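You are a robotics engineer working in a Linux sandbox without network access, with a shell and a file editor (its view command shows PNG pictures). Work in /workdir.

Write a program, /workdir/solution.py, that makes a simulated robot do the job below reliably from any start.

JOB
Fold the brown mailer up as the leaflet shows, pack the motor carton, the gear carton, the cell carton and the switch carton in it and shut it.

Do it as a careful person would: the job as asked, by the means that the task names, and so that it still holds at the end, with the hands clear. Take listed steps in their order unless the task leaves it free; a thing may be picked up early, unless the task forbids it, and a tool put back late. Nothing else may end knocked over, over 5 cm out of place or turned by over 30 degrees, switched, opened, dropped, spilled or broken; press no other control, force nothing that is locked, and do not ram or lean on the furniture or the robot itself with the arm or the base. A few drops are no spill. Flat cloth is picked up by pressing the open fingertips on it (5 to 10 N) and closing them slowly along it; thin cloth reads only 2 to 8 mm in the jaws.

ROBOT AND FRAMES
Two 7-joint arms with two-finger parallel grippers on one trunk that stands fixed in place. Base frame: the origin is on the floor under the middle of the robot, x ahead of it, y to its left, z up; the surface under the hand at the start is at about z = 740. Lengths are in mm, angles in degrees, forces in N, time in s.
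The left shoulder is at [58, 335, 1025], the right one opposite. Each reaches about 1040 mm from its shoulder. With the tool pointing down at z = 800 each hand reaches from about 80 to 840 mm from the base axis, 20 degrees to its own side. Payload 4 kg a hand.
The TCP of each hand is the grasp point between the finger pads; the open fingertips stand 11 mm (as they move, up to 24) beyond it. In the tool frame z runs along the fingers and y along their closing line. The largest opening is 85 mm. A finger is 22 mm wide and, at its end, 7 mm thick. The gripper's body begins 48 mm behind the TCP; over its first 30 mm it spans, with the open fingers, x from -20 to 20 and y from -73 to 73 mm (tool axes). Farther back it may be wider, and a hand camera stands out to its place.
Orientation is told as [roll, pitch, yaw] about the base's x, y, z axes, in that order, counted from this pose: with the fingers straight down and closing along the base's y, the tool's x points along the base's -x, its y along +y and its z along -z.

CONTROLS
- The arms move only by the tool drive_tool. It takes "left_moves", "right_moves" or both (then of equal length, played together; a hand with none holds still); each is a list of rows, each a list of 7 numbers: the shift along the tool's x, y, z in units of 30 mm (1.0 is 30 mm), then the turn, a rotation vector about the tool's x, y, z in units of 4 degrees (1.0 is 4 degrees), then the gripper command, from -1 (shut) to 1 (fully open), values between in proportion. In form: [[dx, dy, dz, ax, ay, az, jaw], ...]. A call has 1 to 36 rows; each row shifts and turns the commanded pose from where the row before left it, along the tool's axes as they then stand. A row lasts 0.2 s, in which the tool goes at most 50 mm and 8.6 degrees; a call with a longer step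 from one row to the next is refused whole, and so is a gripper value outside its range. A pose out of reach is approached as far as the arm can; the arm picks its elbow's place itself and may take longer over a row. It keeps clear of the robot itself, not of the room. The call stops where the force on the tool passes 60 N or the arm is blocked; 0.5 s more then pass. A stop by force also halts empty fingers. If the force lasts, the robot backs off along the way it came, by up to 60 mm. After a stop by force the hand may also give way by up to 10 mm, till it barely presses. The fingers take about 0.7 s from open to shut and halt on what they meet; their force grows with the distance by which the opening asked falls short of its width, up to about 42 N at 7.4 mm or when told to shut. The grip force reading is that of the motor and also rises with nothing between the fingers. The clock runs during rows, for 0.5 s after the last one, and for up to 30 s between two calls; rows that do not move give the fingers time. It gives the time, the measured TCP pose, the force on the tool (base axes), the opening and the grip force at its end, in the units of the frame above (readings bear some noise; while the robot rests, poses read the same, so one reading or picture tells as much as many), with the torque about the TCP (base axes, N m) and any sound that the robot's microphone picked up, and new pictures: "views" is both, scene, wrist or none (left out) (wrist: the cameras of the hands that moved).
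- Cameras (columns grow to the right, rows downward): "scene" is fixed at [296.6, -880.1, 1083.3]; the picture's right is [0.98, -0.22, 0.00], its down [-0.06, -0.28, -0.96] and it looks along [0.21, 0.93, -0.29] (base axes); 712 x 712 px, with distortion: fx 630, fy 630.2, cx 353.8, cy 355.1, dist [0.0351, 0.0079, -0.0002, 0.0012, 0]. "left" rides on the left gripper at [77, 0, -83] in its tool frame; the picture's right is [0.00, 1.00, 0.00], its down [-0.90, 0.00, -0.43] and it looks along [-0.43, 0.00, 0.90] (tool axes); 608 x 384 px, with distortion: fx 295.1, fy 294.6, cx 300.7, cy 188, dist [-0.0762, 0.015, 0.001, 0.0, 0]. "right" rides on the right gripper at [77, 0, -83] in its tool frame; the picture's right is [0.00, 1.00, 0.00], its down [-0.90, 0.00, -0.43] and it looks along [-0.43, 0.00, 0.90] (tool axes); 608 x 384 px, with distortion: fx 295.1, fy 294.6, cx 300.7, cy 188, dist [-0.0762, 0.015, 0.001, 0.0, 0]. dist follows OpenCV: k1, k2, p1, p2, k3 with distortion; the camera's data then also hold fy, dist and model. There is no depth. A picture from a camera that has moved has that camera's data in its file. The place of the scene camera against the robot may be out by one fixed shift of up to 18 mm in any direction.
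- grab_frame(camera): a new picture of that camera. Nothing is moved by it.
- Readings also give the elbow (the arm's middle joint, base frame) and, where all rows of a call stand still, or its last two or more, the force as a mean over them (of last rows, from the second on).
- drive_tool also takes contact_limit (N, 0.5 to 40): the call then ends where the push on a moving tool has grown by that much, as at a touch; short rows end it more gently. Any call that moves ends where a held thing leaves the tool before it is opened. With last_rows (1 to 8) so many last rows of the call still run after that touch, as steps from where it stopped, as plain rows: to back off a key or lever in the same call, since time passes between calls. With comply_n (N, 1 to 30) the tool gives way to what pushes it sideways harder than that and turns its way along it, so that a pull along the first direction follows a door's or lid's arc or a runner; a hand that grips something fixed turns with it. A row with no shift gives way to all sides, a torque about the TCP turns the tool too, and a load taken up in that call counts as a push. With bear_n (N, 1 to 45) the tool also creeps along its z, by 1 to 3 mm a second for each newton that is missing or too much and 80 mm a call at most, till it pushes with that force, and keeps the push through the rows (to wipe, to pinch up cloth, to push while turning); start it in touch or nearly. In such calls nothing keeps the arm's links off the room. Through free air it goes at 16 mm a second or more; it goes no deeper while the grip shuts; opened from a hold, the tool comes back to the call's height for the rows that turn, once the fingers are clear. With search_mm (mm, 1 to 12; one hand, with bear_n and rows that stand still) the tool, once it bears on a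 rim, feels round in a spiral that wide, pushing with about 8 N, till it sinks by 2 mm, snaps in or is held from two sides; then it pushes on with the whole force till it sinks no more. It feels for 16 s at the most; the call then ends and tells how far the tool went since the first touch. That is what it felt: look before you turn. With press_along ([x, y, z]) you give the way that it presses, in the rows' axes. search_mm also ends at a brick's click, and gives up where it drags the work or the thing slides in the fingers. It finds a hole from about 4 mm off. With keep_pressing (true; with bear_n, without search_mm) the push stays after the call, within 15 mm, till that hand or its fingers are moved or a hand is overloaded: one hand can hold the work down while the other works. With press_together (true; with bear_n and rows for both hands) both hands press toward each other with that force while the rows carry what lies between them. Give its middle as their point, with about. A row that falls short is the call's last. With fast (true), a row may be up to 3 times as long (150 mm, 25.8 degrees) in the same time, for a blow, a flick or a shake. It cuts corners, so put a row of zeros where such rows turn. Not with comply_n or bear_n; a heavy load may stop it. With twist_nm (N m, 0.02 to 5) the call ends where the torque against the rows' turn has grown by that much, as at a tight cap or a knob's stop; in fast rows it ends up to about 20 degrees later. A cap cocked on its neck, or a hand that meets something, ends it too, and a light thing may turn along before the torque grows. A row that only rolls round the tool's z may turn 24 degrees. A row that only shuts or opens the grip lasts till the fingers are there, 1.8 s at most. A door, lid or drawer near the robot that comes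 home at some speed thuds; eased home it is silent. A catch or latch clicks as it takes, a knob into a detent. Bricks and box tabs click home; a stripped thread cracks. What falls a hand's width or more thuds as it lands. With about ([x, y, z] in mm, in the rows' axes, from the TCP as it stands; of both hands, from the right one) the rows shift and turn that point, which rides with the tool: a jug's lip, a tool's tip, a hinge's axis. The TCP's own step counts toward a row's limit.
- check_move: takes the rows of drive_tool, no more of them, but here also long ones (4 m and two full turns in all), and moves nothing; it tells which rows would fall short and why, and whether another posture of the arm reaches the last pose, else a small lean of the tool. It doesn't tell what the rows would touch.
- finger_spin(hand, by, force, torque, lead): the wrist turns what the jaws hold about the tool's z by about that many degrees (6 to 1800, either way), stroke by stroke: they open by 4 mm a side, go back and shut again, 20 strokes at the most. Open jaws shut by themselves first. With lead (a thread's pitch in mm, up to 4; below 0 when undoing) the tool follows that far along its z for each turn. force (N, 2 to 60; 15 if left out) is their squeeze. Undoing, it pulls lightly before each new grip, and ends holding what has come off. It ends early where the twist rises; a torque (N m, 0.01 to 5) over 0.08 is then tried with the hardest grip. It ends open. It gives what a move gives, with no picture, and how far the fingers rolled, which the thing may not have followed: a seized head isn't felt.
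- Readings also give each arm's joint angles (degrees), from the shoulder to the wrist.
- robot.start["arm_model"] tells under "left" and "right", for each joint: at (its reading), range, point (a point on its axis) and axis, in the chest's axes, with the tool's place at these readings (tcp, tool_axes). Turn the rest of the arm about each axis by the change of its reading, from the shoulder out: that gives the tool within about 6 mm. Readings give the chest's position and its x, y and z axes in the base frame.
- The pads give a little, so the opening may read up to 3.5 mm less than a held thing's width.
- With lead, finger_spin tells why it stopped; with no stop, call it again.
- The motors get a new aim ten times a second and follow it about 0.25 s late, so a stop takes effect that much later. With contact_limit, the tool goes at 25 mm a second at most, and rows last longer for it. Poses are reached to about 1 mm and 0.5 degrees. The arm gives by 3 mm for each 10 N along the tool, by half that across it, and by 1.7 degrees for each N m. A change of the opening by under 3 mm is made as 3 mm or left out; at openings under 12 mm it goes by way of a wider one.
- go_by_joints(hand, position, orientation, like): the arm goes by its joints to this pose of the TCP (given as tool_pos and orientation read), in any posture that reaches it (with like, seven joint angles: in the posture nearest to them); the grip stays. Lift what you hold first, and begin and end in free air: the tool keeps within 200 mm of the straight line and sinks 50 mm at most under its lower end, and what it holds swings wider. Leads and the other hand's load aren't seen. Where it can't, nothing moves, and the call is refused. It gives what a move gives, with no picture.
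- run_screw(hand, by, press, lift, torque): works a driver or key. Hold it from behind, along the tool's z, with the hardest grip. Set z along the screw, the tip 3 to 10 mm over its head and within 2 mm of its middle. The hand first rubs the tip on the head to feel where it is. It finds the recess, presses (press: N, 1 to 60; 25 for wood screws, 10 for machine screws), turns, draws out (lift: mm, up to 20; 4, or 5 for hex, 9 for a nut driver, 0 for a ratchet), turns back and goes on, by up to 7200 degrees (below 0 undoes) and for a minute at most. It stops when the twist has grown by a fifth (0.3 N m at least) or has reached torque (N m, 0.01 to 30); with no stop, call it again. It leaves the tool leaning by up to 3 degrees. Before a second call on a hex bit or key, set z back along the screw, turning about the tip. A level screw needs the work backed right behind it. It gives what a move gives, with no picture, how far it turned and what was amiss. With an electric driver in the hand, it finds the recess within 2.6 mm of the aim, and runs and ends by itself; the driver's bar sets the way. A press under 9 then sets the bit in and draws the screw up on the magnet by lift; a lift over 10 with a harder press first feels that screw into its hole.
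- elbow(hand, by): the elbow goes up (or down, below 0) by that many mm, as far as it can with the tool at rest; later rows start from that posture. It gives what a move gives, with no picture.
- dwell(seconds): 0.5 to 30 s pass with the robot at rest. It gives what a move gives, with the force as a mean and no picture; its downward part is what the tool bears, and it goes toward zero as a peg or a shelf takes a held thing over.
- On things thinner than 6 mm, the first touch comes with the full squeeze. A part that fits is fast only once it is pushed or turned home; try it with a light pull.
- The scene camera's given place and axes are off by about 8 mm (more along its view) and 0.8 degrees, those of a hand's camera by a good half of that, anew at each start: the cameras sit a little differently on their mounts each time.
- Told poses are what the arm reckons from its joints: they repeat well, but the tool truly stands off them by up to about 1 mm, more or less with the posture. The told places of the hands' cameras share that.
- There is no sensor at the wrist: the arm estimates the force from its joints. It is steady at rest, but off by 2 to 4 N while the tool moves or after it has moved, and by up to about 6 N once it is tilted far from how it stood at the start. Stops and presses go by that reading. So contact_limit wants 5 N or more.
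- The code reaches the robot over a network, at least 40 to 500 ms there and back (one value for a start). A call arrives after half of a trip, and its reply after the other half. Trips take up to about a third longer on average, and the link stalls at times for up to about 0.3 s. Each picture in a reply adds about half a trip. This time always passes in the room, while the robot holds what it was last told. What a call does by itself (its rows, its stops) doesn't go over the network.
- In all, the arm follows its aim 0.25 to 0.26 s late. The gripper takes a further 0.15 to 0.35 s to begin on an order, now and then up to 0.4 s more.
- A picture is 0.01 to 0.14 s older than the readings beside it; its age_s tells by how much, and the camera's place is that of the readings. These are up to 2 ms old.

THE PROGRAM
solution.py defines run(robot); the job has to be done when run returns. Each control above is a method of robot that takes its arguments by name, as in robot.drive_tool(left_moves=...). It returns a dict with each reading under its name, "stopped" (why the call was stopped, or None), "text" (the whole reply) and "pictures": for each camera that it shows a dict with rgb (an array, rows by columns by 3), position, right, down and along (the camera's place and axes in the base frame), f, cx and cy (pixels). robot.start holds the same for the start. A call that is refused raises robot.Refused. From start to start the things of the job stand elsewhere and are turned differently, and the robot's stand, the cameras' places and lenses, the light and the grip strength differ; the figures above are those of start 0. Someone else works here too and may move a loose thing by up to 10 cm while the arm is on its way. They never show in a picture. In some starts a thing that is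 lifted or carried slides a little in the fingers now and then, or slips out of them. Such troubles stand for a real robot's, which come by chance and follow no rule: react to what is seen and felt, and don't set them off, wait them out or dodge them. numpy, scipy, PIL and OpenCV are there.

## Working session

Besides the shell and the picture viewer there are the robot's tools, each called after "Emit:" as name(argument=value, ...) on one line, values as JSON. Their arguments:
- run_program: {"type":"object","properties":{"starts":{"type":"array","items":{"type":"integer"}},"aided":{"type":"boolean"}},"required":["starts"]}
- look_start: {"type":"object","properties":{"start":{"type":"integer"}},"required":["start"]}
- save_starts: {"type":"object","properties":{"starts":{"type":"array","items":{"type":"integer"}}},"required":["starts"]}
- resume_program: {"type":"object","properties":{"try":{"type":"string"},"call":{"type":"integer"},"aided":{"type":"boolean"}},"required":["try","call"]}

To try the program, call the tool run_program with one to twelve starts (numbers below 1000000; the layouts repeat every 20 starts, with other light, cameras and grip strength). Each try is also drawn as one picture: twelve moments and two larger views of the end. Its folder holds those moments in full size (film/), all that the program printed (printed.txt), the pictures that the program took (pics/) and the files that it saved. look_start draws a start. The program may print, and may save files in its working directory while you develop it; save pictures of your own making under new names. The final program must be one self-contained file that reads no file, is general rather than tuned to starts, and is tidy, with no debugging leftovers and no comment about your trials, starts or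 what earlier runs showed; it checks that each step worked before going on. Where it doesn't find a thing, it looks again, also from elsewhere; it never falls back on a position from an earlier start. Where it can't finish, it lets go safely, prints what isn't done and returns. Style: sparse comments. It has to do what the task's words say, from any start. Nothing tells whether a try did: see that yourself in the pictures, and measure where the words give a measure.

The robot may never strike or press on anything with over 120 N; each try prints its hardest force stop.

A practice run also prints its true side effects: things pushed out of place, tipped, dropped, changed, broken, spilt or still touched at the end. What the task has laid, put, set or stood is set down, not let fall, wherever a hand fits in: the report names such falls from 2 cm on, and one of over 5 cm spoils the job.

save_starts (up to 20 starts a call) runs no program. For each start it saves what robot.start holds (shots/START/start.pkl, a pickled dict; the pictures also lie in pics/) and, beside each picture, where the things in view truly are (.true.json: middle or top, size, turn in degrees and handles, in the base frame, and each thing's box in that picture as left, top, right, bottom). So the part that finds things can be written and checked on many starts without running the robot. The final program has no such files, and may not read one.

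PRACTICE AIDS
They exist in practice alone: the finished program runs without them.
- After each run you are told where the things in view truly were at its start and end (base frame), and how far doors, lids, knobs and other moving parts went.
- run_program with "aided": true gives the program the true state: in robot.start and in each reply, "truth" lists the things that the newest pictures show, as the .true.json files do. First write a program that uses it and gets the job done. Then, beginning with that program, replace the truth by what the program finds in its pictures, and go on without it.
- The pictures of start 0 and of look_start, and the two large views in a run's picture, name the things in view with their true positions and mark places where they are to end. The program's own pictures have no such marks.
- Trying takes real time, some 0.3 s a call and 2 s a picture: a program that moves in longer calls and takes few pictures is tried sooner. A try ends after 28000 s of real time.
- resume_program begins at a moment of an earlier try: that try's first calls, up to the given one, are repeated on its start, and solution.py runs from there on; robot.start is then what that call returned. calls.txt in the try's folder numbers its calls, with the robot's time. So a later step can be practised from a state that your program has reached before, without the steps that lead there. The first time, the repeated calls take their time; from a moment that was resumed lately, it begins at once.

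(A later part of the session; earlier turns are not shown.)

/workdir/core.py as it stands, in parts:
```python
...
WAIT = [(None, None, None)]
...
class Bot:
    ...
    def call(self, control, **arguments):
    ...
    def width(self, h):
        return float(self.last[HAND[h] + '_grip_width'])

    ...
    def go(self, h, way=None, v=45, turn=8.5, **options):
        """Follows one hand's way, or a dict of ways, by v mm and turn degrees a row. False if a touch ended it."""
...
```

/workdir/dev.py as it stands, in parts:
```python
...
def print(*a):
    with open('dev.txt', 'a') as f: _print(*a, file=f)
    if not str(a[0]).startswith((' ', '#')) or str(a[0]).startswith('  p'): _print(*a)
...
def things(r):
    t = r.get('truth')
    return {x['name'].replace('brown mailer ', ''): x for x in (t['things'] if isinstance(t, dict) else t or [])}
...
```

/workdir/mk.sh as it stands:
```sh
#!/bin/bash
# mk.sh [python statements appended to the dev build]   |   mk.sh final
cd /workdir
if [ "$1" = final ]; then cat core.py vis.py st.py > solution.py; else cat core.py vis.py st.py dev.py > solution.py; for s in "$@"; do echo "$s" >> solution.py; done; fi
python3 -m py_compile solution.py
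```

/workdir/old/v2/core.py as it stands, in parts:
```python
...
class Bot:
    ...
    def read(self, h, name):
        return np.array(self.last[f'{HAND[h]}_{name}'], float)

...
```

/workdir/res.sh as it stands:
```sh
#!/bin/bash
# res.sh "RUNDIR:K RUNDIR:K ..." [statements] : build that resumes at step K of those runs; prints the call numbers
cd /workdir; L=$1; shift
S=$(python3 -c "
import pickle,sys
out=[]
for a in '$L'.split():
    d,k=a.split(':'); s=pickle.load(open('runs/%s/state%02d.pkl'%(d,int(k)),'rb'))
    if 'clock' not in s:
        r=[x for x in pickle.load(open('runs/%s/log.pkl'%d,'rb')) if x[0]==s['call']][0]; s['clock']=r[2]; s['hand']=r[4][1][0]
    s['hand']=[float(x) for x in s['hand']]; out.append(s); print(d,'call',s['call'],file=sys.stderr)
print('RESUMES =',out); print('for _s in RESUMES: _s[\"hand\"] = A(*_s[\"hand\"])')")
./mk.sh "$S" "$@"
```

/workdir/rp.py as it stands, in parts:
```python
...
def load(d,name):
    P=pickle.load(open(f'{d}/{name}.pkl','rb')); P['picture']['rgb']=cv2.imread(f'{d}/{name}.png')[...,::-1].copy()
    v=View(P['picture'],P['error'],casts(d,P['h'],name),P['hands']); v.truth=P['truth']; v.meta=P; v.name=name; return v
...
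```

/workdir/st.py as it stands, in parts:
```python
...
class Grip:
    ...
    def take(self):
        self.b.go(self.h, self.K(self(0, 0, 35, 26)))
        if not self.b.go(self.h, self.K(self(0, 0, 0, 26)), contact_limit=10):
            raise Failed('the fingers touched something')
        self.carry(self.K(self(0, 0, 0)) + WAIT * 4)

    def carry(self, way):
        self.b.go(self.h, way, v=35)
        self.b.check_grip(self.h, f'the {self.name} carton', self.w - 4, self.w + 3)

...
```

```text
truly, parts that move: brown mailer left inner wall turns from 90 (shut) to 0 (open) degrees: 0 at the start, 0 to 100.5 on the way, 92.5 at the end; brown mailer left wall top turns from 90 (shut) to 0 (open) degrees: 0 at the start, 0 to 98.6 on the way, 86.8 at the end; brown mailer left front ear turns from 90 (shut) to 0 (open) degrees: -0 at the start, -0 to 145.1 on the way, 89.5 at the end; brown mailer left outer wall turns from 90 (shut) to 0 (open) degrees: -0 at the start, -0 to 92.6 on the way, 89.5 at the end; brown mailer right inner wall turns from 90 (shut) to 0 (open) degrees: 0 at the start, 0 to 100.8 on the way, 93.4 at the end; brown mailer right wall top turns from 90 (shut) to 0 (open) degrees: 0 at the start, 0 to 99.3 on the way, 85.8 at the end; brown mailer right back ear turns from 90 (shut) to 0 (open) degrees: 0 at the start, -1.5 to 138.9 on the way, 89.5 at the end; brown mailer right outer wall turns from 90 (shut) to 0 (open) degrees: -0 at the start, -2.6 to 93.4 on the way, 89.5 at the end
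The mailer is folded, packed and shut.

start 123: the program ran to its end; ended at 978 s after 305 calls; force stops 0; side effects: none; picture: runs/067_start123/film.png
truly, at the start (base frame, mm): brown mailer middle [568.0, -25.0, 741.0], turned -25.0 degrees; motor carton middle [491.0, 312.0, 755.0], turned -16.0 degrees; brown mailer inside top [569.0, -22.0, 743.0], turned -25.0 degrees; gear carton middle [565.0, -429.0, 754.0], turned -136.0 degrees; cell carton middle [504.0, -365.0, 753.0], turned -140.0 degrees; switch carton middle [509.0, 398.0, 753.0], turned -11.0 degrees; brown mailer left back ear middle [504.0, 97.0, 741.0], turned to 0.0 degrees (shut 90.0, open 0.0); brown mailer front wall middle [531.0, -102.0, 741.0], turned to 0.0 degrees (shut 90.0, open 0.0); brown mailer left inner wall middle [403.0, 52.0, 741.0], turned to 0.0 degrees (shut 90.0, open 0.0); brown mailer left wall top middle [432.0, 38.0, 741.0], turned to 0.0 degrees (shut 90.0, open 0.0); brown mailer left lid wing middle [551.0, 171.0, 741.0], turned to 0.0 degrees (shut 90.0, open 0.0); brown mailer left outer wall middle [461.0, 25.0, 741.0], turned to -0.0 degrees (shut 90.0, open 0.0); brown mailer right front ear middle [631.0, -148.0, 741.0], turned to -0.0 degrees (shut 90.0, open 0.0); brown mailer left front ear middle [432.0, -55.0, 741.0], turned to -0.0 degrees (shut 90.0, open 0.0); white kit tray middle [535.0, -397.0, 745.0], turned -136.0 degrees; brown mailer back wall middle [604.0, 52.0, 741.0], turned to -0.0 degrees (shut 90.0, open 0.0)
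truly, at the end (base frame, mm): white kit tray middle [500.0, 355.0, 745.0], turned -12.0 degrees; white kit tray middle [535.0, -397.0, 745.0], turned -136.0 degrees; brown mailer left wall top middle [475.0, 64.0, 800.0], turned to 88.7 degrees (shut 90.0, open 0.0); brown mailer right wall top middle [472.0, -106.0, 800.0], turned to 84.0 degrees (shut 90.0, open 0.0); brown mailer left outer wall middle [475.0, 68.0, 771.0], turned to 89.5 degrees (shut 90.0, open 0.0); brown mailer right outer wall middle [472.0, -109.0, 771.0], turned to 89.5 degrees (shut 90.0, open 0.0); brown mailer left lid wing middle [475.0, 57.0, 777.0], turned to 88.9 degrees (shut 90.0, open 0.0); brown mailer left inner wall middle [475.0, 61.0, 771.0], turned to 90.6 degrees (shut 90.0, open 0.0); brown mailer right inner wall middle [472.0, -102.0, 772.0], turned to 95.3 degrees (shut 90.0, open 0.0); brown mailer lid middle [474.0, -21.0, 798.0], turned to 90.1 degrees (shut 90.0, open 0.0); brown mailer tuck flap middle [420.0, -20.0, 772.0], turned to 89.5 degrees (shut 90.0, open 0.0); brown mailer front wall middle [417.0, -20.0, 770.0], turned to 89.4 degrees (shut 90.0, open 0.0); red lead middle [703.0, 450.0, 743.0]; brown mailer back wall middle [530.0, -22.0, 771.0], turned to 91.0 degrees (shut 90.0, open 0.0)
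truly, parts that move: brown mailer left back ear turns from 90 (shut) to 0 (open) degrees: 0 at the start, 0 to 133.2 on the way, 89.5 at the end; brown mailer front wall turns from 90 (shut) to 0 (open) degrees: 0 at the start, -20.9 to 107.2 on the way, 89.4 at the end; brown mailer left inner wall turns from 90 (shut) to 0 (open) degrees: 0 at the start, 0 to 100.7 on the way, 90.6 at the end; brown mailer left wall top turns from 90 (shut) to 0 (open) degrees: 0 at the start, 0 to 99 on the way, 88.7 at the end; brown mailer left lid wing turns from 90 (shut) to 0 (open) degrees: 0 at the start, 0 to 121.1 on the way, 88.9 at the end; brown mailer left outer wall turns from 90 (shut) to 0 (open) degrees: -0 at the start, -0 to 92.9 on the way, 89.5 at the end; brown mailer right front ear turns from 90 (shut) to 0 (open) degrees: -0 at the start, -0 to 148.4 on the way, 89.5 at the end; brown mailer left front ear turns from 90 (shut) to 0 (open) degrees: -0 at the start, -0 to 138.5 on the way, 89.5 at the end
The mailer is folded, packed and shut.

start 124: the program ran to its end; ended at 729 s after 311 calls; force stops 0; side effects: cell carton was let fall 3 cm into its place; picture: runs/067_start124/film.png
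truly, at the start (base frame, mm): brown mailer middle [422.0, 76.0, 741.0], turned -144.0 degrees; motor carton middle [466.0, 429.0, 755.0], turned 90.0 degrees; brown mailer inside top [424.0, 73.0, 743.0], turned -144.0 degrees; gear carton middle [349.0, -292.0, 754.0], turned 30.0 degrees; cell carton middle [393.0, -368.0, 753.0], turned 26.0 degrees; switch carton middle [379.0, 423.0, 753.0], turned 95.0 degrees; brown mailer tuck flap middle [568.0, -127.0, 741.0], turned to -0.0 degrees (shut 90.0, open 0.0); brown mailer lid middle [521.0, -62.0, 741.0], turned to -0.0 degrees (shut 90.0, open 0.0); brown mailer right lid wing middle [442.0, -120.0, 741.0], turned to 0.0 degrees (shut 90.0, open 0.0); brown mailer left lid wing middle [601.0, -5.0, 741.0], turned to 0.0 degrees (shut 90.0, open 0.0); brown mailer back wall middle [472.0, 6.0, 741.0], turned to -0.0 degrees (shut 90.0, open 0.0); brown mailer left front ear middle [462.0, 208.0, 741.0], turned to -0.0 degrees (shut 90.0, open 0.0); brown mailer right back ear middle [382.0, -57.0, 741.0], turned to 0.0 degrees (shut 90.0, open 0.0); brown mailer left wall top middle [543.0, 164.0, 741.0], turned to 0.0 degrees (shut 90.0, open 0.0); brown mailer left inner wall middle [569.0, 182.0, 741.0], turned to 0.0 degrees (shut 90.0, open 0.0); brown mailer left outer wall middle [517.0, 145.0, 741.0], turned to -0.0 degrees (shut 90.0, open 0.0)
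truly, at the end (base frame, mm): brown mailer middle [486.0, 65.0, 741.0], turned -90.0 degrees; motor carton middle [503.0, 119.0, 754.0], turned 0.0 degrees; brown mailer inside top [490.0, 65.0, 743.0], turned -90.0 degrees; gear carton middle [505.0, 10.0, 753.0], turned 179.0 degrees; cell carton middle [431.0, -309.0, 758.0], turned 60.0 degrees; switch carton middle [379.0, 423.0, 753.0], turned 95.0 degrees; brown mailer left lid wing middle [545.0, 163.0, 855.0], turned to 0.2 degrees (shut 90.0, open 0.0); brown mailer right lid wing middle [545.0, -34.0, 855.0], turned to -1.4 degrees (shut 90.0, open 0.0); white kit tray middle [422.0, 426.0, 745.0], turned 94.0 degrees; white kit tray middle [370.0, -330.0, 745.0], turned 30.0 degrees; brown mailer left wall top middle [486.0, 150.0, 800.0], turned to 86.8 degrees (shut 90.0, open 0.0); brown mailer tuck flap middle [547.0, 65.0, 935.0], turned to 0.3 degrees (shut 90.0, open 0.0); brown mailer right wall top middle [486.0, -20.0, 800.0], turned to 84.0 degrees (shut 90.0, open 0.0); brown mailer left outer wall middle [486.0, 153.0, 771.0], turned to 89.5 degrees (shut 90.0, open 0.0); brown mailer right outer wall middle [486.0, -24.0, 771.0], turned to 89.5 degrees (shut 90.0, open 0.0); brown mailer right front ear middle [454.0, -20.0, 769.0], turned to 89.5 degrees (shut 90.0, open 0.0)
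truly, parts that move: brown mailer tuck flap turns from 90 (shut) to 0 (open) degrees: -0 at the start, -0 to 0.4 on the way, 0.3 at the end; brown mailer lid turns from 90 (shut) to 0 (open) degrees: -0 at the start, -8.2 to 6 on the way, -1.2 at the end; brown mailer right lid wing turns from 90 (shut) to 0 (open) degrees: 0 at the start, -2.4 to 0.6 on the way, -1.4 at the end; brown mailer left lid wing turns from 90 (shut) to 0 (open) degrees: 0 at the start, 0 to 0.3 on the way, 0.2 at the end; brown mailer back wall turns from 90 (shut) to 0 (open) degrees: -0 at the start, -0.1 to 139 on the way, 89.4 at the end; brown mailer left front ear turns from 90 (shut) to 0 (open) degrees: -0 at the start, -0 to 143.2 on the way, 89.5 at the end; brown mailer right back ear turns from 90 (shut) to 0 (open) degrees: 0 at the start, 0 to 127.2 on the way, 89.5 at the end; brown mailer left wall top turns from 90 (shut) to 0 (open) degrees: 0 at the start, 0 to 98.9 on the way, 86.8 at the end
packing the cell carton: the cell carton is not in the right hand
packing the cell carton: the cell carton is not in the right hand
packing the cell carton: the cell carton is not in the right hand
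packing the cell carton: the cell carton is not in the right hand
packing the cell carton: the cell carton is not in the right hand
Not done (it did not work): packing the cell carton, packing the switch carton, bending the flaps, putting the wings in, shutting the lid

start 125: the program ran to its end; ended at 872 s after 305 calls; force stops 0; side effects: none; picture: runs/067_start125/film.png
truly, at the start (base frame, mm): brown mailer middle [549.0, 6.0, 741.0], turned -105.0 degrees; motor carton middle [475.0, 258.0, 755.0], turned -32.0 degrees; brown mailer inside top [553.0, 5.0, 743.0], turned -105.0 degrees; gear carton middle [486.0, -452.0, 754.0], turned 117.0 degrees; cell carton middle [564.0, -412.0, 753.0], turned 112.0 degrees; switch carton middle [516.0, 336.0, 753.0], turned -27.0 degrees; brown mailer right inner wall middle [504.0, -170.0, 741.0], turned to 0.0 degrees (shut 90.0, open 0.0); brown mailer right wall top middle [512.0, -139.0, 741.0], turned to 0.0 degrees (shut 90.0, open 0.0); brown mailer right outer wall middle [520.0, -108.0, 741.0], turned to -0.0 degrees (shut 90.0, open 0.0); brown mailer left front ear middle [495.0, 134.0, 741.0], turned to -0.0 degrees (shut 90.0, open 0.0); white kit tray middle [496.0, 297.0, 745.0], turned -27.0 degrees; brown mailer left inner wall middle [595.0, 182.0, 741.0], turned to 0.0 degrees (shut 90.0, open 0.0); brown mailer left wall top middle [587.0, 151.0, 741.0], turned to 0.0 degrees (shut 90.0, open 0.0); brown mailer right front ear middle [440.0, -79.0, 741.0], turned to -0.0 degrees (shut 90.0, open 0.0); brown mailer right back ear middle [603.0, -121.0, 741.0], turned to 0.0 degrees (shut 90.0, open 0.0); brown mailer left outer wall middle [579.0, 120.0, 741.0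], turned to -0.0 degrees (shut 90.0, open 0.0)
truly, at the end (base frame, mm): white kit tray middle [496.0, 297.0, 745.0], turned -27.0 degrees; white kit tray middle [525.0, -432.0, 745.0], turned 116.0 degrees; brown mailer right wall top middle [474.0, -131.0, 800.0], turned to 88.0 degrees (shut 90.0, open 0.0); brown mailer left wall top middle [472.0, 39.0, 800.0], turned to 89.3 degrees (shut 90.0, open 0.0); brown mailer right outer wall middle [474.0, -134.0, 771.0], turned to 89.5 degrees (shut 90.0, open 0.0); brown mailer right lid wing middle [474.0, -123.0, 777.0], turned to 88.9 degrees (shut 90.0, open 0.0); brown mailer left outer wall middle [472.0, 43.0, 771.0], turned to 89.5 degrees (shut 90.0, open 0.0); brown mailer right inner wall middle [474.0, -127.0, 771.0], turned to 91.3 degrees (shut 90.0, open 0.0); brown mailer left lid wing middle [473.0, 32.0, 777.0], turned to 88.9 degrees (shut 90.0, open 0.0); brown mailer left inner wall middle [473.0, 36.0, 771.0], turned to 90.0 degrees (shut 90.0, open 0.0); brown mailer lid middle [474.0, -46.0, 798.0], turned to 90.4 degrees (shut 90.0, open 0.0); brown mailer tuck flap middle [419.0, -46.0, 771.0], turned to 89.2 degrees (shut 90.0, open 0.0); brown mailer front wall middle [416.0, -46.0, 770.0], turned to 89.3 degrees (shut 90.0, open 0.0); brown mailer back wall middle [529.0, -45.0, 771.0], turned to 91.1 degrees (shut 90.0, open 0.0); red lead middle [704.0, 450.0, 743.0]
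truly, parts that move: brown mailer right inner wall turns from 90 (shut) to 0 (open) degrees: 0 at the start, 0 to 99.2 on the way, 91.3 at the end; brown mailer right wall top turns from 90 (shut) to 0 (open) degrees: 0 at the start, 0 to 98.7 on the way, 88 at the end; brown mailer right outer wall turns from 90 (shut) to 0 (open) degrees: -0 at the start, -2.9 to 93.5 on the way, 89.5 at the end; brown mailer left front ear turns from 90 (shut) to 0 (open) degrees: -0 at the start, -0 to 142.7 on the way, 89.5 at the end; brown mailer left inner wall turns from 90 (shut) to 0 (open) degrees: 0 at the start, 0 to 109.3 on the way, 90 at the end; brown mailer left wall top turns from 90 (shut) to 0 (open) degrees: 0 at the start, 0 to 98.6 on the way, 89.3 at the end; brown mailer right front ear turns from 90 (shut) to 0 (open) degrees: -0 at the start, -0 to 145.1 on the way, 89.5 at the end; brown mailer right back ear turns from 90 (shut) to 0 (open) degrees: 0 at the start, -1.6 to 128.8 on the way, 89.5 at the end
The mailer is folded, packed and shut.

start 126: the program ran to its end; ended at 908 s after 303 calls; force stops 0; side effects: none; picture: runs/067_start126/film.png
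truly, at the start (base frame, mm): brown mailer middle [524.0, 138.0, 741.0], turned -69.0 degrees; motor carton middle [551.0, 405.0, 755.0], turned -47.0 degrees; brown mailer inside top [528.0, 139.0, 743.0], turned -69.0 degrees; gear carton middle [529.0, -212.0, 754.0], turned -19.0 degrees; cell carton middle [501.0, -295.0, 753.0], turned -23.0 degrees; switch carton middle [611.0, 470.0, 753.0], turned -43.0 degrees; brown mailer right front ear middle [483.0, 6.0, 741.0], turned to -0.0 degrees (shut 90.0, open 0.0); brown mailer right wall top middle [576.0, -2.0, 741.0], turned to 0.0 degrees (shut 90.0, open 0.0); brown mailer right inner wall middle [587.0, -32.0, 741.0], turned to 0.0 degrees (shut 90.0, open 0.0); brown mailer right outer wall middle [565.0, 28.0, 741.0], turned to -0.0 degrees (shut 90.0, open 0.0); brown mailer front wall middle [444.0, 108.0, 741.0], turned to 0.0 degrees (shut 90.0, open 0.0); white kit tray middle [515.0, -253.0, 745.0], turned -19.0 degrees; brown mailer right back ear middle [641.0, 65.0, 741.0], turned to 0.0 degrees (shut 90.0, open 0.0); brown mailer left inner wall middle [460.0, 308.0, 741.0], turned to 0.0 degrees (shut 90.0, open 0.0); brown mailer left wall top middle [471.0, 278.0, 741.0], turned to 0.0 degrees (shut 90.0, open 0.0); brown mailer left outer wall middle [483.0, 248.0, 741.0], turned to -0.0 degrees (shut 90.0, open 0.0)
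truly, at the end (base frame, mm): brown mailer middle [473.0, 73.0, 741.0], turned -88.0 degrees; white kit tray middle [515.0, -253.0, 745.0], turned -19.0 degrees; white kit tray middle [581.0, 437.0, 745.0], turned -43.0 degrees; brown mailer right wall top middle [475.0, -12.0, 800.0], turned to 85.6 degrees (shut 90.0, open 0.0); brown mailer left wall top middle [470.0, 158.0, 800.0], turned to 86.9 degrees (shut 90.0, open 0.0); brown mailer right outer wall middle [475.0, -15.0, 771.0], turned to 89.5 degrees (shut 90.0, open 0.0); brown mailer right lid wing middle [475.0, -4.0, 777.0], turned to 88.9 degrees (shut 90.0, open 0.0); brown mailer left outer wall middle [470.0, 162.0, 771.0], turned to 89.5 degrees (shut 90.0, open 0.0); brown mailer right inner wall middle [475.0, -8.0, 772.0], turned to 93.7 degrees (shut 90.0, open 0.0); brown mailer left lid wing middle [471.0, 150.0, 777.0], turned to 88.9 degrees (shut 90.0, open 0.0); brown mailer left inner wall middle [470.0, 154.0, 771.0], turned to 92.4 degrees (shut 90.0, open 0.0); brown mailer lid middle [473.0, 73.0, 798.0], turned to 90.2 degrees (shut 90.0, open 0.0); brown mailer tuck flap middle [419.0, 72.0, 772.0], turned to 89.4 degrees (shut 90.0, open 0.0); brown mailer front wall middle [416.0, 72.0, 770.0], turned to 89.4 degrees (shut 90.0, open 0.0); brown mailer back wall middle [529.0, 75.0, 771.0], turned to 91.0 degrees (shut 90.0, open 0.0)
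truly, parts that move: brown mailer right front ear turns from 90 (shut) to 0 (open) degrees: -0 at the start, -0 to 141.2 on the way, 89.5 at the end; brown mailer right wall top turns from 90 (shut) to 0 (open) degrees: 0 at the start, 0 to 99 on the way, 85.6 at the end; brown mailer right inner wall turns from 90 (shut) to 0 (open) degrees: 0 at the start, 0 to 100.8 on the way, 93.7 at the end; brown mailer right outer wall turns from 90 (shut) to 0 (open) degrees: -0 at the start, -2.3 to 92.7 on the way, 89.5 at the end; brown mailer front wall turns from 90 (shut) to 0 (open) degrees: 0 at the start, -22.4 to 107.2 on the way, 89.4 at the end; brown mailer right back ear turns from 90 (shut) to 0 (open) degrees: 0 at the start, -1.8 to 128.8 on the way, 89.5 at the end; brown mailer left inner wall turns from 90 (shut) to 0 (open) degrees: 0 at the start, 0 to 100.9 on the way, 92.4 at the end; brown mailer left wall top turns from 90 (shut) to 0 (open) degrees: 0 at the start, 0 to 99 on the way, 86.9 at the end
The mailer is folded, packed and shut.

start 127: the program ran to its end; ended at 831 s after 303 calls; force stops 0; side effects: none; picture: runs/067_start127/film.png
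truly, at the start (base frame, mm): brown mailer middle [430.0, 14.0, 741.0], turned -162.0 degrees; motor carton middle [403.0, 254.0, 755.0], turned 5.0 degrees; brown mailer inside top [431.0, 10.0, 743.0], turned -162.0 degrees; gear carton middle [391.0, -332.0, 754.0], turned 22.0 degrees; cell carton middle [423.0, -413.0, 753.0], turned 17.0 degrees; switch carton middle [389.0, 341.0, 753.0], turned 9.0 degrees; brown mailer tuck flap middle [509.0, -223.0, 741.0], turned to -0.0 degrees (shut 90.0, open 0.0); brown mailer lid middle [483.0, -147.0, 741.0], turned to -0.0 degrees (shut 90.0, open 0.0); brown mailer right lid wing middle [390.0, -179.0, 741.0], turned to 0.0 degrees (shut 90.0, open 0.0); brown mailer left lid wing middle [577.0, -117.0, 741.0], turned to 0.0 degrees (shut 90.0, open 0.0); white kit tray middle [407.0, -372.0, 745.0], turned 22.0 degrees; brown mailer back wall middle [457.0, -67.0, 741.0], turned to -0.0 degrees (shut 90.0, open 0.0); brown mailer right back ear middle [352.0, -101.0, 741.0], turned to 0.0 degrees (shut 90.0, open 0.0); brown mailer front wall middle [403.0, 95.0, 741.0], turned to 0.0 degrees (shut 90.0, open 0.0); brown mailer left front ear middle [508.0, 128.0, 741.0], turned to -0.0 degrees (shut 90.0, open 0.0); brown mailer left back ear middle [561.0, -31.0, 741.0], turned to 0.0 degrees (shut 90.0, open 0.0)
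truly, at the end (base frame, mm): white kit tray middle [407.0, -372.0, 745.0], turned 22.0 degrees; white kit tray middle [396.0, 297.0, 745.0], turned 9.0 degrees; brown mailer right wall top middle [473.0, -125.0, 800.0], turned to 86.4 degrees (shut 90.0, open 0.0); brown mailer left wall top middle [476.0, 45.0, 800.0], turned to 87.2 degrees (shut 90.0, open 0.0); brown mailer right outer wall middle [473.0, -128.0, 771.0], turned to 89.5 degrees (shut 90.0, open 0.0); brown mailer left outer wall middle [476.0, 49.0, 771.0], turned to 89.5 degrees (shut 90.0, open 0.0); brown mailer right lid wing middle [473.0, -117.0, 777.0], turned to 88.9 degrees (shut 90.0, open 0.0); brown mailer left lid wing middle [476.0, 38.0, 777.0], turned to 88.9 degrees (shut 90.0, open 0.0); brown mailer right inner wall middle [473.0, -121.0, 771.0], turned to 92.9 degrees (shut 90.0, open 0.0); brown mailer left inner wall middle [476.0, 42.0, 771.0], turned to 92.1 degrees (shut 90.0, open 0.0); red lead middle [604.0, 450.0, 743.0]; brown mailer lid middle [475.0, -40.0, 798.0], turned to 90.5 degrees (shut 90.0, open 0.0); teal club t-shirt middle [669.0, -581.0, 772.0], its own corners (two of the hem, then the upper outer ends) [[665.0, -502.0, 741.0], [673.0, -574.0, 741.0], [571.0, -630.0, 741.0], [746.0, -526.0, 741.0]], the middle of its top edge [647.0, -665.0, 745.0], 20% lying open; brown mailer tuck flap middle [420.0, -39.0, 771.0], turned to 89.1 degrees (shut 90.0, open 0.0); brown mailer front wall middle [417.0, -39.0, 770.0], turned to 89.4 degrees (shut 90.0, open 0.0); brown mailer back wall middle [530.0, -41.0, 771.0], turned to 91.0 degrees (shut 90.0, open 0.0)
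truly, parts that move: brown mailer tuck flap turns from 90 (shut) to 0 (open) degrees: -0 at the start, -0.1 to 107 on the way, 89.1 at the end; brown mailer lid turns from 90 (shut) to 0 (open) degrees: -0 at the start, -7.4 to 90.5 on the way, 90.5 at the end; brown mailer right lid wing turns from 90 (shut) to 0 (open) degrees: 0 at the start, -1.6 to 118.5 on the way, 88.9 at the end; brown mailer left lid wing turns from 90 (shut) to 0 (open) degrees: 0 at the start, 0 to 120.1 on the way, 88.9 at the end; brown mailer back wall turns from 90 (shut) to 0 (open) degrees: -0 at the start, -0.1 to 138.7 on the way, 91 at the end; brown mailer right back ear turns from 90 (shut) to 0 (open) degrees: 0 at the start, -0.1 to 133.3 on the way, 89.5 at the end; brown mailer front wall turns from 90 (shut) to 0 (open) degrees: 0 at the start, -21.4 to 107.2 on the way, 89.4 at the end; brown mailer left front ear turns from 90 (shut) to 0 (open) degrees: -0 at the start, -0 to 142.3 on the way, 89.5 at the end
The mailer is folded, packed and shut.

start 128: the program ran to its end; ended at 854 s after 303 calls; force stops 0; side effects: none; picture: runs/067_start128/film.png
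truly, at the start (base frame, mm): brown mailer middle [525.0, -144.0, 741.0], turned 19.0 degrees; motor carton middle [409.0, 338.0, 755.0], turned -159.0 degrees; brown mailer inside top [523.0, -141.0, 743.0], turned 19.0 degrees; gear carton middle [416.0, -402.0, 754.0], turned -15.0 degrees; cell carton middle [394.0, -487.0, 753.0], turned -19.0 degrees; switch carton middle [447.0, 259.0, 753.0], turned -154.0 degrees; brown mailer left front ear middle [447.0, -259.0, 741.0], turned to -0.0 degrees (shut 90.0, open 0.0); brown mailer front wall middle [552.0, -225.0, 741.0], turned to 0.0 degrees (shut 90.0, open 0.0); brown mailer right lid wing middle [564.0, 48.0, 741.0], turned to 0.0 degrees (shut 90.0, open 0.0); brown mailer tuck flap middle [445.0, 92.0, 741.0], turned to -0.0 degrees (shut 90.0, open 0.0); brown mailer lid middle [471.0, 16.0, 741.0], turned to -0.0 degrees (shut 90.0, open 0.0); white kit tray middle [405.0, -445.0, 745.0], turned -15.0 degrees; brown mailer right back ear middle [602.0, -30.0, 741.0], turned to 0.0 degrees (shut 90.0, open 0.0); brown mailer left outer wall middle [413.0, -182.0, 741.0], turned to -0.0 degrees (shut 90.0, open 0.0); brown mailer right front ear middle [656.0, -189.0, 741.0], turned to -0.0 degrees (shut 90.0, open 0.0); brown mailer left wall top middle [383.0, -192.0, 741.0], turned to 0.0 degrees (shut 90.0, open 0.0)
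truly, at the end (base frame, mm): white kit tray middle [428.0, 298.0, 745.0], turned -155.0 degrees; white kit tray middle [405.0, -445.0, 745.0], turned -15.0 degrees; brown mailer right wall top middle [471.0, -132.0, 800.0], turned to 86.3 degrees (shut 90.0, open 0.0); brown mailer left wall top middle [469.0, 39.0, 800.0], turned to 86.9 degrees (shut 90.0, open 0.0); brown mailer right outer wall middle [471.0, -135.0, 771.0], turned to 89.5 degrees (shut 90.0, open 0.0); brown mailer left outer wall middle [469.0, 42.0, 771.0], turned to 89.5 degrees (shut 90.0, open 0.0); brown mailer right lid wing middle [471.0, -124.0, 777.0], turned to 88.9 degrees (shut 90.0, open 0.0); brown mailer left lid wing middle [469.0, 31.0, 777.0], turned to 88.9 degrees (shut 90.0, open 0.0); brown mailer right inner wall middle [471.0, -128.0, 771.0], turned to 93.0 degrees (shut 90.0, open 0.0); brown mailer left inner wall middle [469.0, 35.0, 771.0], turned to 92.4 degrees (shut 90.0, open 0.0); red lead middle [653.0, 400.0, 743.0]; brown mailer lid middle [471.0, -47.0, 798.0], turned to 90.4 degrees (shut 90.0, open 0.0); brown mailer tuck flap middle [416.0, -47.0, 771.0], turned to 89.1 degrees (shut 90.0, open 0.0); brown mailer front wall middle [413.0, -47.0, 770.0], turned to 89.4 degrees (shut 90.0, open 0.0); brown mailer back wall middle [526.0, -46.0, 771.0], turned to 91.0 degrees (shut 90.0, open 0.0); red plug middle [763.0, 374.0, 746.0], turned -90.0 degrees
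truly, parts that move: brown mailer left front ear turns from 90 (shut) to 0 (open) degrees: -0 at the start, -0 to 146.3 on the way, 89.5 at the end; brown mailer front wall turns from 90 (shut) to 0 (open) degrees: 0 at the start, -23.1 to 106.7 on the way, 89.4 at the end; brown mailer right lid wing turns from 90 (shut) to 0 (open) degrees: 0 at the start, -1.4 to 118.9 on the way, 88.9 at the end; brown mailer tuck flap turns from 90 (shut) to 0 (open) degrees: -0 at the start, -0.7 to 109.7 on the way, 89.1 at the end; brown mailer lid turns from 90 (shut) to 0 (open) degrees: -0 at the start, -7.4 to 90.4 on the way, 90.4 at the end; brown mailer right back ear turns from 90 (shut) to 0 (open) degrees: 0 at the start, -1.6 to 129.9 on the way, 89.5 at the end; brown mailer left outer wall turns from 90 (shut) to 0 (open) degrees: -0 at the start, -0 to 93.6 on the way, 89.5 at the end; brown mailer right front ear turns from 90 (shut) to 0 (open) degrees: -0 at the start, -0 to 146.1 on the way, 89.5 at the end
The mailer is folded, packed and shut.

start 129: the program ran to its end; ended at 849 s after 303 calls; force stops 0; side effects: none; picture: runs/067_start129/film.png
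truly, at the start (base frame, mm): brown mailer middle [423.0, 130.0, 741.0], turned -59.0 degrees; motor carton middle [327.0, 412.0, 755.0], turned 23.0 degrees; brown mailer inside top [427.0, 132.0, 743.0], turned -59.0 degrees; gear carton middle [441.0, -254.0, 754.0], turned -15.0 degrees; cell carton middle [418.0, -339.0, 753.0], turned -20.0 degrees; switch carton middle [287.0, 490.0, 753.0], turned 27.0 degrees; brown mailer right front ear middle [408.0, -7.0, 741.0], turned to -0.0 degrees (shut 90.0, open 0.0); brown mailer front wall middle [351.0, 86.0, 741.0], turned to 0.0 degrees (shut 90.0, open 0.0); brown mailer right outer wall middle [484.0, 30.0, 741.0], turned to -0.0 degrees (shut 90.0, open 0.0); brown mailer right wall top middle [501.0, 2.0, 741.0], turned to 0.0 degrees (shut 90.0, open 0.0); brown mailer right inner wall middle [518.0, -25.0, 741.0], turned to 0.0 degrees (shut 90.0, open 0.0); brown mailer left lid wing middle [518.0, 303.0, 741.0], turned to 0.0 degrees (shut 90.0, open 0.0); brown mailer left back ear middle [439.0, 268.0, 741.0], turned to 0.0 degrees (shut 90.0, open 0.0); white kit tray middle [307.0, 451.0, 745.0], turned 27.0 degrees; brown mailer right back ear middle [552.0, 80.0, 741.0], turned to 0.0 degrees (shut 90.0, open 0.0); brown mailer left inner wall middle [329.0, 286.0, 741.0], turned to 0.0 degrees (shut 90.0, open 0.0)
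truly, at the end (base frame, mm): white kit tray middle [430.0, -297.0, 745.0], turned -16.0 degrees; brown mailer right wall top middle [473.0, -11.0, 800.0], turned to 85.5 degrees (shut 90.0, open 0.0); brown mailer left wall top middle [473.0, 160.0, 800.0], turned to 84.2 degrees (shut 90.0, open 0.0); white kit tray middle [307.0, 451.0, 745.0], turned 27.0 degrees; brown mailer right outer wall middle [473.0, -14.0, 771.0], turned to 89.5 degrees (shut 90.0, open 0.0); brown mailer left outer wall middle [473.0, 163.0, 771.0], turned to 89.5 degrees (shut 90.0, open 0.0); brown mailer left lid wing middle [473.0, 152.0, 777.0], turned to 88.9 degrees (shut 90.0, open 0.0); brown mailer right inner wall middle [473.0, -7.0, 772.0], turned to 93.8 degrees (shut 90.0, open 0.0); brown mailer left inner wall middle [473.0, 156.0, 772.0], turned to 95.0 degrees (shut 90.0, open 0.0); teal club t-shirt middle [619.0, -431.0, 772.0], its own corners (two of the hem, then the upper outer ends) [[615.0, -352.0, 741.0], [623.0, -424.0, 741.0], [521.0, -480.0, 741.0], [696.0, -376.0, 741.0]], the middle of its top edge [597.0, -515.0, 745.0], 20% lying open; red lead middle [554.0, 600.0, 743.0]; brown mailer lid middle [474.0, 75.0, 798.0], turned to 90.5 degrees (shut 90.0, open 0.0); red plug middle [663.0, 574.0, 746.0], turned -90.0 degrees; brown mailer tuck flap middle [419.0, 75.0, 771.0], turned to 89.1 degrees (shut 90.0, open 0.0); brown mailer front wall middle [416.0, 75.0, 770.0], turned to 89.4 degrees (shut 90.0, open 0.0); brown mailer back wall middle [529.0, 75.0, 771.0], turned to 91.0 degrees (shut 90.0, open 0.0)
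truly, parts that move: brown mailer right front ear turns from 90 (shut) to 0 (open) degrees: -0 at the start, -0 to 147.2 on the way, 89.5 at the end; brown mailer front wall turns from 90 (shut) to 0 (open) degrees: 0 at the start, -22.2 to 107.3 on the way, 89.4 at the end; brown mailer right outer wall turns from 90 (shut) to 0 (open) degrees: -0 at the start, -2.7 to 93.4 on the way, 89.5 at the end; brown mailer right wall top turns from 90 (shut) to 0 (open) degrees: 0 at the start, 0 to 98.6 on the way, 85.5 at the end; brown mailer right inner wall turns from 90 (shut) to 0 (open) degrees: 0 at the start, 0 to 100.6 on the way, 93.8 at the end; brown mailer left lid wing turns from 90 (shut) to 0 (open) degrees: 0 at the start, 0 to 119.7 on the way, 88.9 at the end; brown mailer left back ear turns from 90 (shut) to 0 (open) degrees: 0 at the start, 0 to 133.5 on the way, 89.5 at the end; brown mailer right back ear turns from 90 (shut) to 0 (open) degrees: 0 at the start, -1.4 to 134.2 on the way, 89.5 at the end
The mailer is folded, packed and shut.
```

```bash
cd /workdir && cp solution.py old/solution_067.py; ls runs/067_start124 runs/067_start124/pics | head -120 | tr '\n' ' '; sed -n 185,311p runs/067_start124/calls.txt | awk '{printf "%s:%s:%s ", $1,$2,substr($4,1,2)}'
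```

```text
runs/067_start124: calls.txt film film.png pics printed.txt solution.py  runs/067_start124/pics: 000_left.json 000_left.png 000_right.json 000_right.png 000_scene.json 000_scene.png 005_right.json 005_right.png 006_left.json 006_left.png 010_right.json 010_right.png 011_left.json 011_left.png 016_right.json 016_right.png 017_left.json 017_left.png 023_right.json 023_right.png 024_left.json 024_left.png 059_right.json 059_right.png 060_left.json 060_left.png 088_right.json 088_right.png 089_left.json 089_left.png 115_right.json 115_right.png 116_left.json 116_left.png 154_right.json 154_right.png 155_left.json 155_left.png 180_right.json 180_right.png 181_left.json 181_left.png 185_left.json 185_left.png 187_left.json 187_left.png 194_right.json 194_right.png 203_left.json 203_left.png 208_right.json 208_right.png 209_left.json 209_left.png 213_right.json 213_right.png 215_right.json 215_right.png 221_left.json 221_left.png 231_right.json 231_right.png 235_right.json 235_right.png 236_left.json 236_left.png 241_right.json 241_right.png 243_right.json 243_right.png 257_right.json 257_right.png 258_left.json 258_left.png 261_right.json 261_right.png 262_left.json 262_left.png 266_right.json 266_right.png 268_right.json 268_right.png 280_right.json 280_right.png 281_left.json 281_left.png 284_right.json 284_right.png 285_left.json 285_left.png 289_right.json 289_right.png 291_right.json 291_right.png 303_right.json 303_right.png 304_left.json 304_left.png 307_right.json 307_right.png 308_left.json 308_left.png 312_right.json 312_right.png 314_right.json 314_right.png 326_right.json 326_right.png 327_left.json 327_left.png 330_right.json 185:525.6:dr 186:529.0:dr 187:531.1:dr 188:533.1:dr 189:535.2:dr 190:536.4:dr 191:536.5:gr 192:539.2:dr 193:542.9:go 194:545.7:dr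 195:545.9:gr 196:546.1:gr 197:549.0:dr 198:552.8:go 199:554.1:dr 200:554.2:gr 201:555.5:dr 202:555.6:gr 203:556.7:dr 204:558.7:dr 205:561.0:dr 206:563.1:dr 207:564.3:dr 208:567.0:dr 209:569.8:dr 210:571.2:dr 211:572.1:dr 212:576.5:go 213:577.8:go 214:580.6:dr 215:580.8:gr 216:581.0:gr 217:584.0:dr 218:585.1:dr 219:585.2:gr 220:585.5:gr 221:586.5:dr 222:590.4:go 223:591.8:dr 224:591.9:gr 225:593.3:dr 226:593.4:gr 227:594.5:dr 228:596.5:dr 229:598.8:dr 230:601.2:dr 231:603.9:dr 232:605.5:dr 233:606.3:dr 234:610.3:go 235:611.6:go 236:614.5:dr 237:614.6:gr 238:614.9:gr 239:617.8:dr 240:618.9:dr 241:619.0:gr 242:619.3:gr 243:620.3:dr 244:624.3:go 245:625.6:dr 246:625.8:gr 247:627.0:dr 248:627.2:gr 249:628.2:dr 250:630.3:dr 251:632.5:dr 252:635.0:dr 253:637.4:dr 254:639.0:dr 255:639.9:dr 256:644.1:go 257:645.4:go 258:648.1:dr 259:648.2:gr 260:648.4:gr 261:651.4:dr 262:652.5:dr 263:652.6:gr 264:652.9:gr 265:653.9:dr 266:657.9:go 267:659.2:dr 268:659.4:gr 269:660.7:dr 270:660.8:gr 271:661.8:dr 272:663.9:dr 273:666.1:dr 274:668.8:dr 275:671.2:dr 276:672.8:dr 277:673.7:dr 278:678.0:go 279:679.3:go 280:682.0:dr 281:682.1:gr 282:682.4:gr 283:685.5:dr 284:686.6:dr 285:686.8:gr 286:687.0:gr 287:688.0:dr 288:692.3:go 289:693.7:dr 290:693.8:gr 291:695.1:dr 292:695.2:gr 293:696.3:dr 294:698.3:dr 295:700.5:dr 296:703.0:dr 297:705.5:dr 298:707.1:dr 299:707.9:dr 300:712.5:go 301:713.8:go 302:716.5:dr 303:716.6:gr 304:716.9:gr 305:719.6:dr 306:722.3:dr 307:725.0:dr 308:725.8:dr 309:726.6:dr 310:728.0:go 311:729.3:go 
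```

View /workdir/runs/067_start124/film.png

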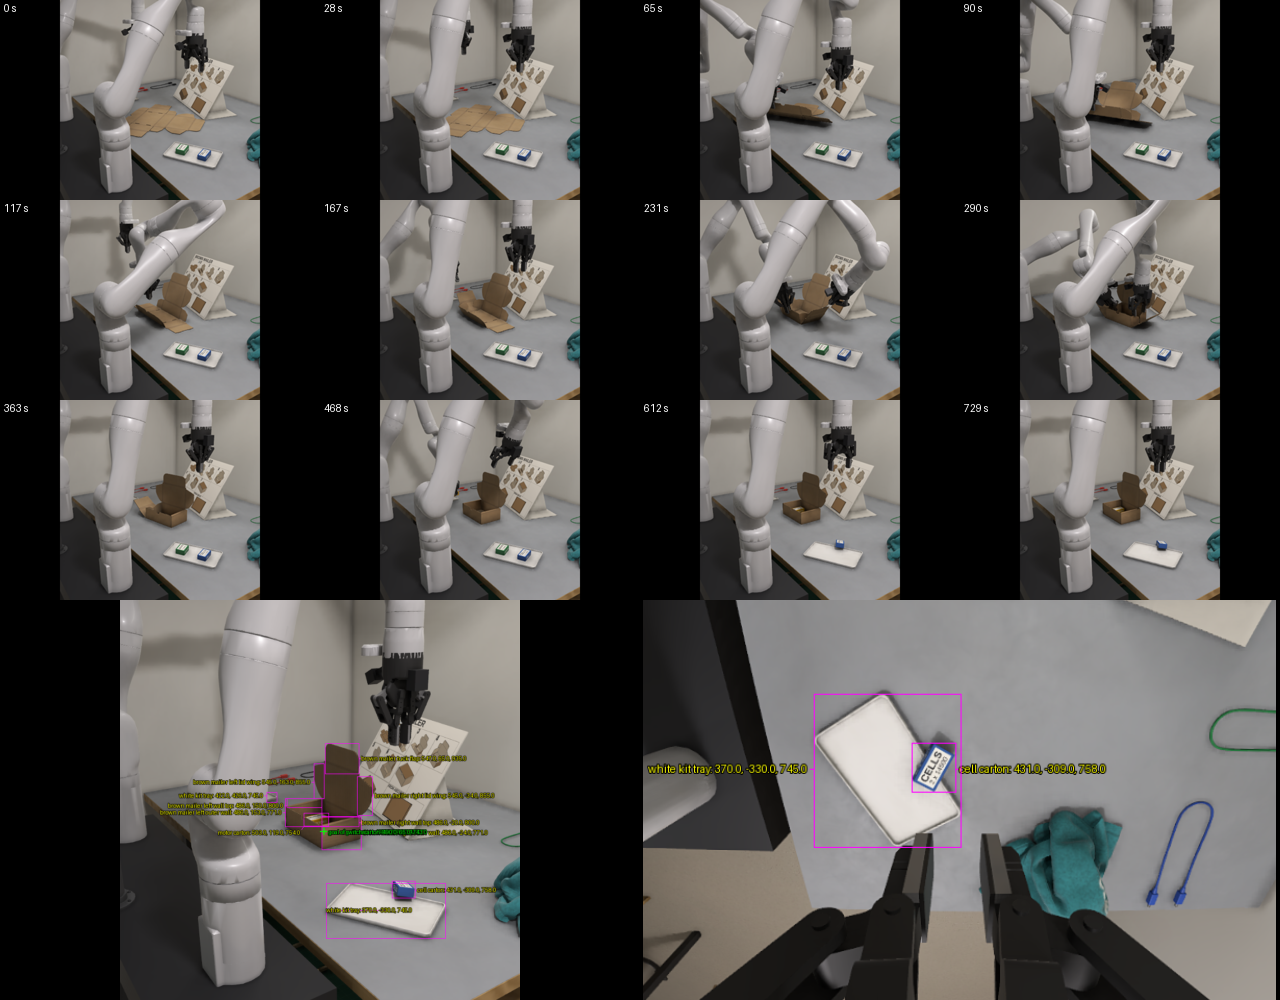

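```bash
cd /workdir && cat mont.py; python3 - <<'E'
import cv2,numpy as np
ims=[cv2.imread('runs/067_start124/pics/%03d_right.png'%n) for n in (243,266,268,291,314,337) if __import__('os').path.exists('runs/067_start124/pics/%03d_right.png'%n)]
while len(ims)<6: ims.append(ims[-1]*0)
cv2.imwrite('w/m.png',np.vstack([np.hstack(ims[:2]),np.hstack(ims[2:4]),np.hstack(ims[4:])]))
E
ls runs/067_start124/pics | tail -22 | tr '\n' ' '; cat runs/067_start124/pics/268_right.json
```

```text
import sys,glob,os
from PIL import Image,ImageDraw
# usage: mont.py run cols [crop l,t,r,b|-] [scale] names...
run=sorted(glob.glob(f'runs/{sys.argv[1]}*'))[-1]; cols=int(sys.argv[2]); crop=sys.argv[3]; sc=float(sys.argv[4]); ims=[]
for n in sys.argv[5:]:
    for f in sorted(glob.glob(f'{run}/{n}.png')):
        im=Image.open(f).convert('RGB')
        if crop!='-' and im.size[1]!=384: im=im.crop(tuple(map(int,crop.split(','))))
        s=sc if im.size[1]!=384 or crop=='-' else 1
        im=im.resize((int(im.size[0]*s),int(im.size[1]*s)),Image.LANCZOS); ImageDraw.Draw(im).text((3,3),os.path.basename(f)[:-4],fill=(255,255,0)); ims.append(im)
w=max(i.size[0] for i in ims);h=max(i.size[1] for i in ims)
W=Image.new('RGB',(w*min(cols,len(ims)),h*((len(ims)+cols-1)//cols)))
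for k,i in enumerate(ims): W.paste(i,((k%cols)*w,(k//cols)*h))
W.save('w/m.png'); print(run,len(ims),W.size)
308_left.json 308_left.png 312_right.json 312_right.png 314_right.json 314_right.png 326_right.json 326_right.png 327_left.json 327_left.png 330_right.json 330_right.png 331_left.json 331_left.png 335_right.json 335_right.png 337_right.json 337_right.png 349_right.json 349_right.png 350_left.json 350_left.png {"position": [371.0, -251.1, 895.3], "right": [0.6417, 0.7669, -0.0034], "down": [0.6925, -0.5777, 0.4321], "along": [0.3294, -0.2796, -0.9018], "f": 295.1, "cx": 300.7, "cy": 188.0, "fy": 294.6, "dist": [-0.0762, 0.015, 0.001, 0.0, 0], "model": "radial", "age_s": 0.031}
```

View /workdir/w/m.png

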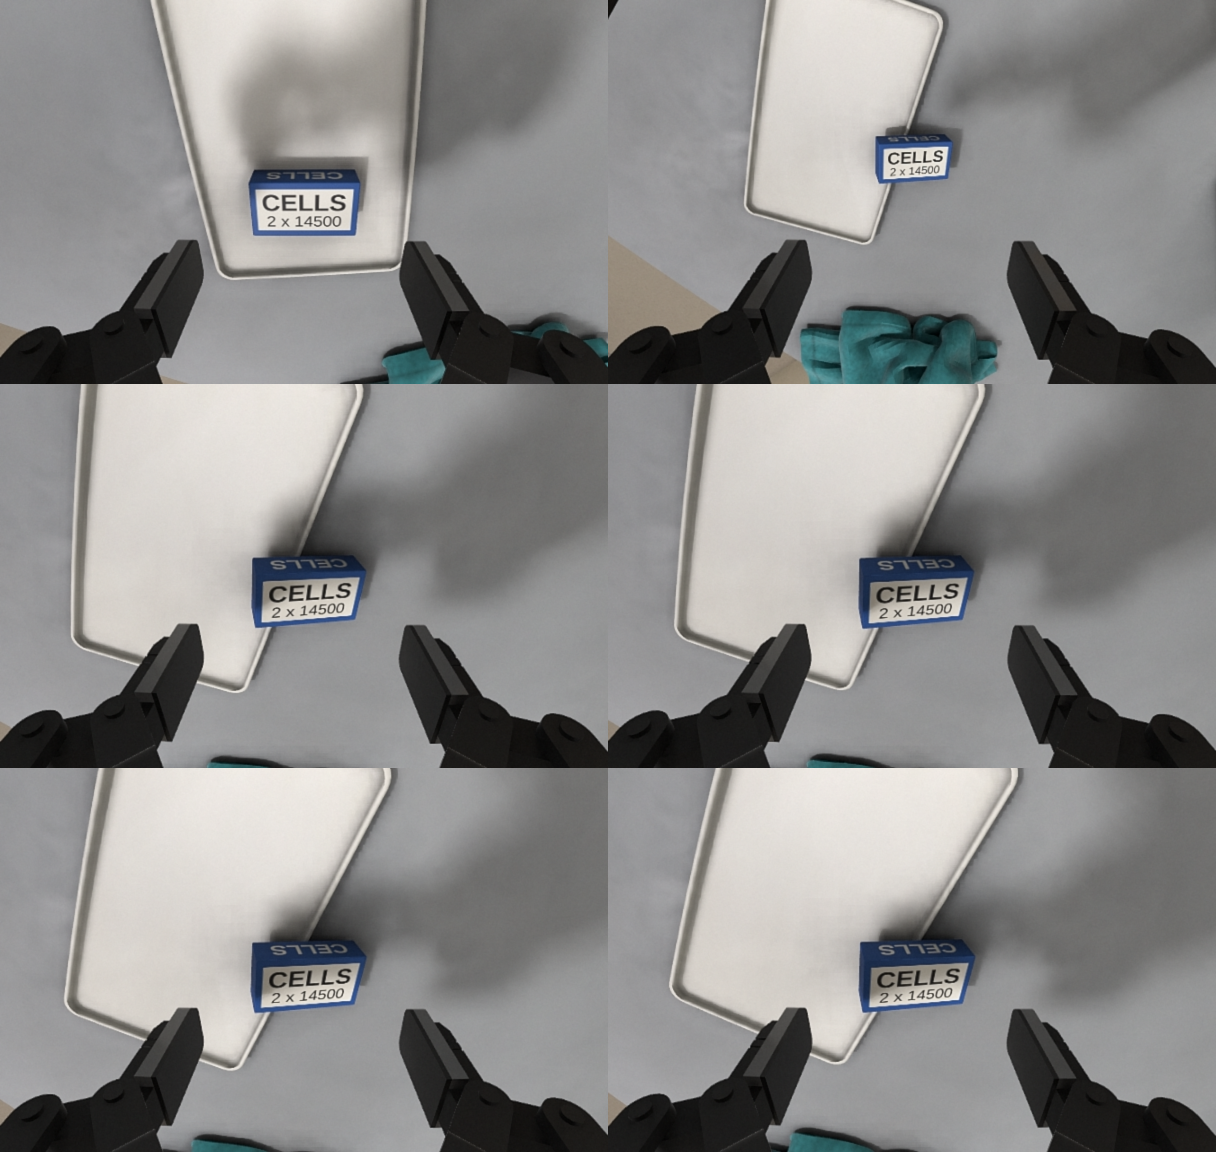

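```bash
cd /workdir && python3 - <<'E'
s=open('st.py').read()
old='''        self.carry(self.K(self(0, 0, 0)) + WAIT * 4)
'''
new='''        self.b.go(self.h, self.K(self(0, 0, 0)) + WAIT * 4)
        self.carry(self.K(self(0, 0, 16)) + WAIT * 2)
'''
assert old in s
open('st.py','w').write(s.replace(old,new))
E
cat > w/e3.py <<'E'
RESUMES[0].update(call=217, F=(486., 65., -90.), home=65., errors={1: [0]*6, -1: [0]*6}, cartons={})
PEEK, STOP_AFTER = ('take', 'carry'), 9
def peek(b, tag):
    t = things(b.call('grab_frame', camera='scene')); t.update(things(b.call('grab_frame', camera='right')))
    print('  p', tag, 'w', b.width(1), b.last['right_ft_force'], {k: v for k, v in t.get('cell carton', {}).items() if k in ('centre', 'yaw', 'tilt')})
E
./res.sh "046_start51:8" "$(cat w/e3.py)"; python3 -c "
import pickle; s=pickle.load(open('runs/046_start51/state08.pkl','rb')); print({k:v for k,v in s.items() if k!='arm'})"
```

```text
{'k': 8, 'call': 200, 'clock': 529.5, 'hand': [463.6, -337.9, 1060.1], 'F': (485.3021020706659, -26.74884512986058, -90.0635863434128), 'angles': {('wall', 1): 89.5, ('wall', -1): 89.5, 'lid': -0.2785698969784923, 'tuck': 0.0, ('wing', 1): 0.0, ('ear', 1, 1): 90.0, ('ear', -1, 1): 90.0, ('outer', 1): 90.0, ('top', 1): 86.0, ('inner', 1): 94.0, ('wing', -1): 0.0, ('ear', 1, -1): 90.0, ('ear', -1, -1): 90.0, ('outer', -1): 90.0, ('top', -1): 86.0, ('inner', -1): 94.0}, 'loose': ['lid'], 'home': -28.263607031967524, 'errors': {1: [1.9096120265807581, -2.5654806734051983, 2.096353620252567, -0.07913972559427544, 1.0616224716469838, 0.40319681603046226], -1: [1.1147751869789575, -2.8866961117938232, -5.1650761066828785, 0.13484235640958997, 0.6951426222834858, 0.02911409273954367]}, 'cartons': {'gear': (503.7169671837177, -378.04309166953703, 94.70757098616166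, 744, (48, 36, 20), 1), 'cell': (414.5263318081358, -386.57147139502985, 91.76834814675532, 744, (56, 32, 18), 1), 'motor': (474.3513370412199, 348.01855701196416, 102.24232578570364, 744, (58, 36, 22), 1), 'switch': (390.34256034452653, 321.515877605602, 106.57504150763366, 744, (52, 34, 18), 1)}}046_start51 call 200
```

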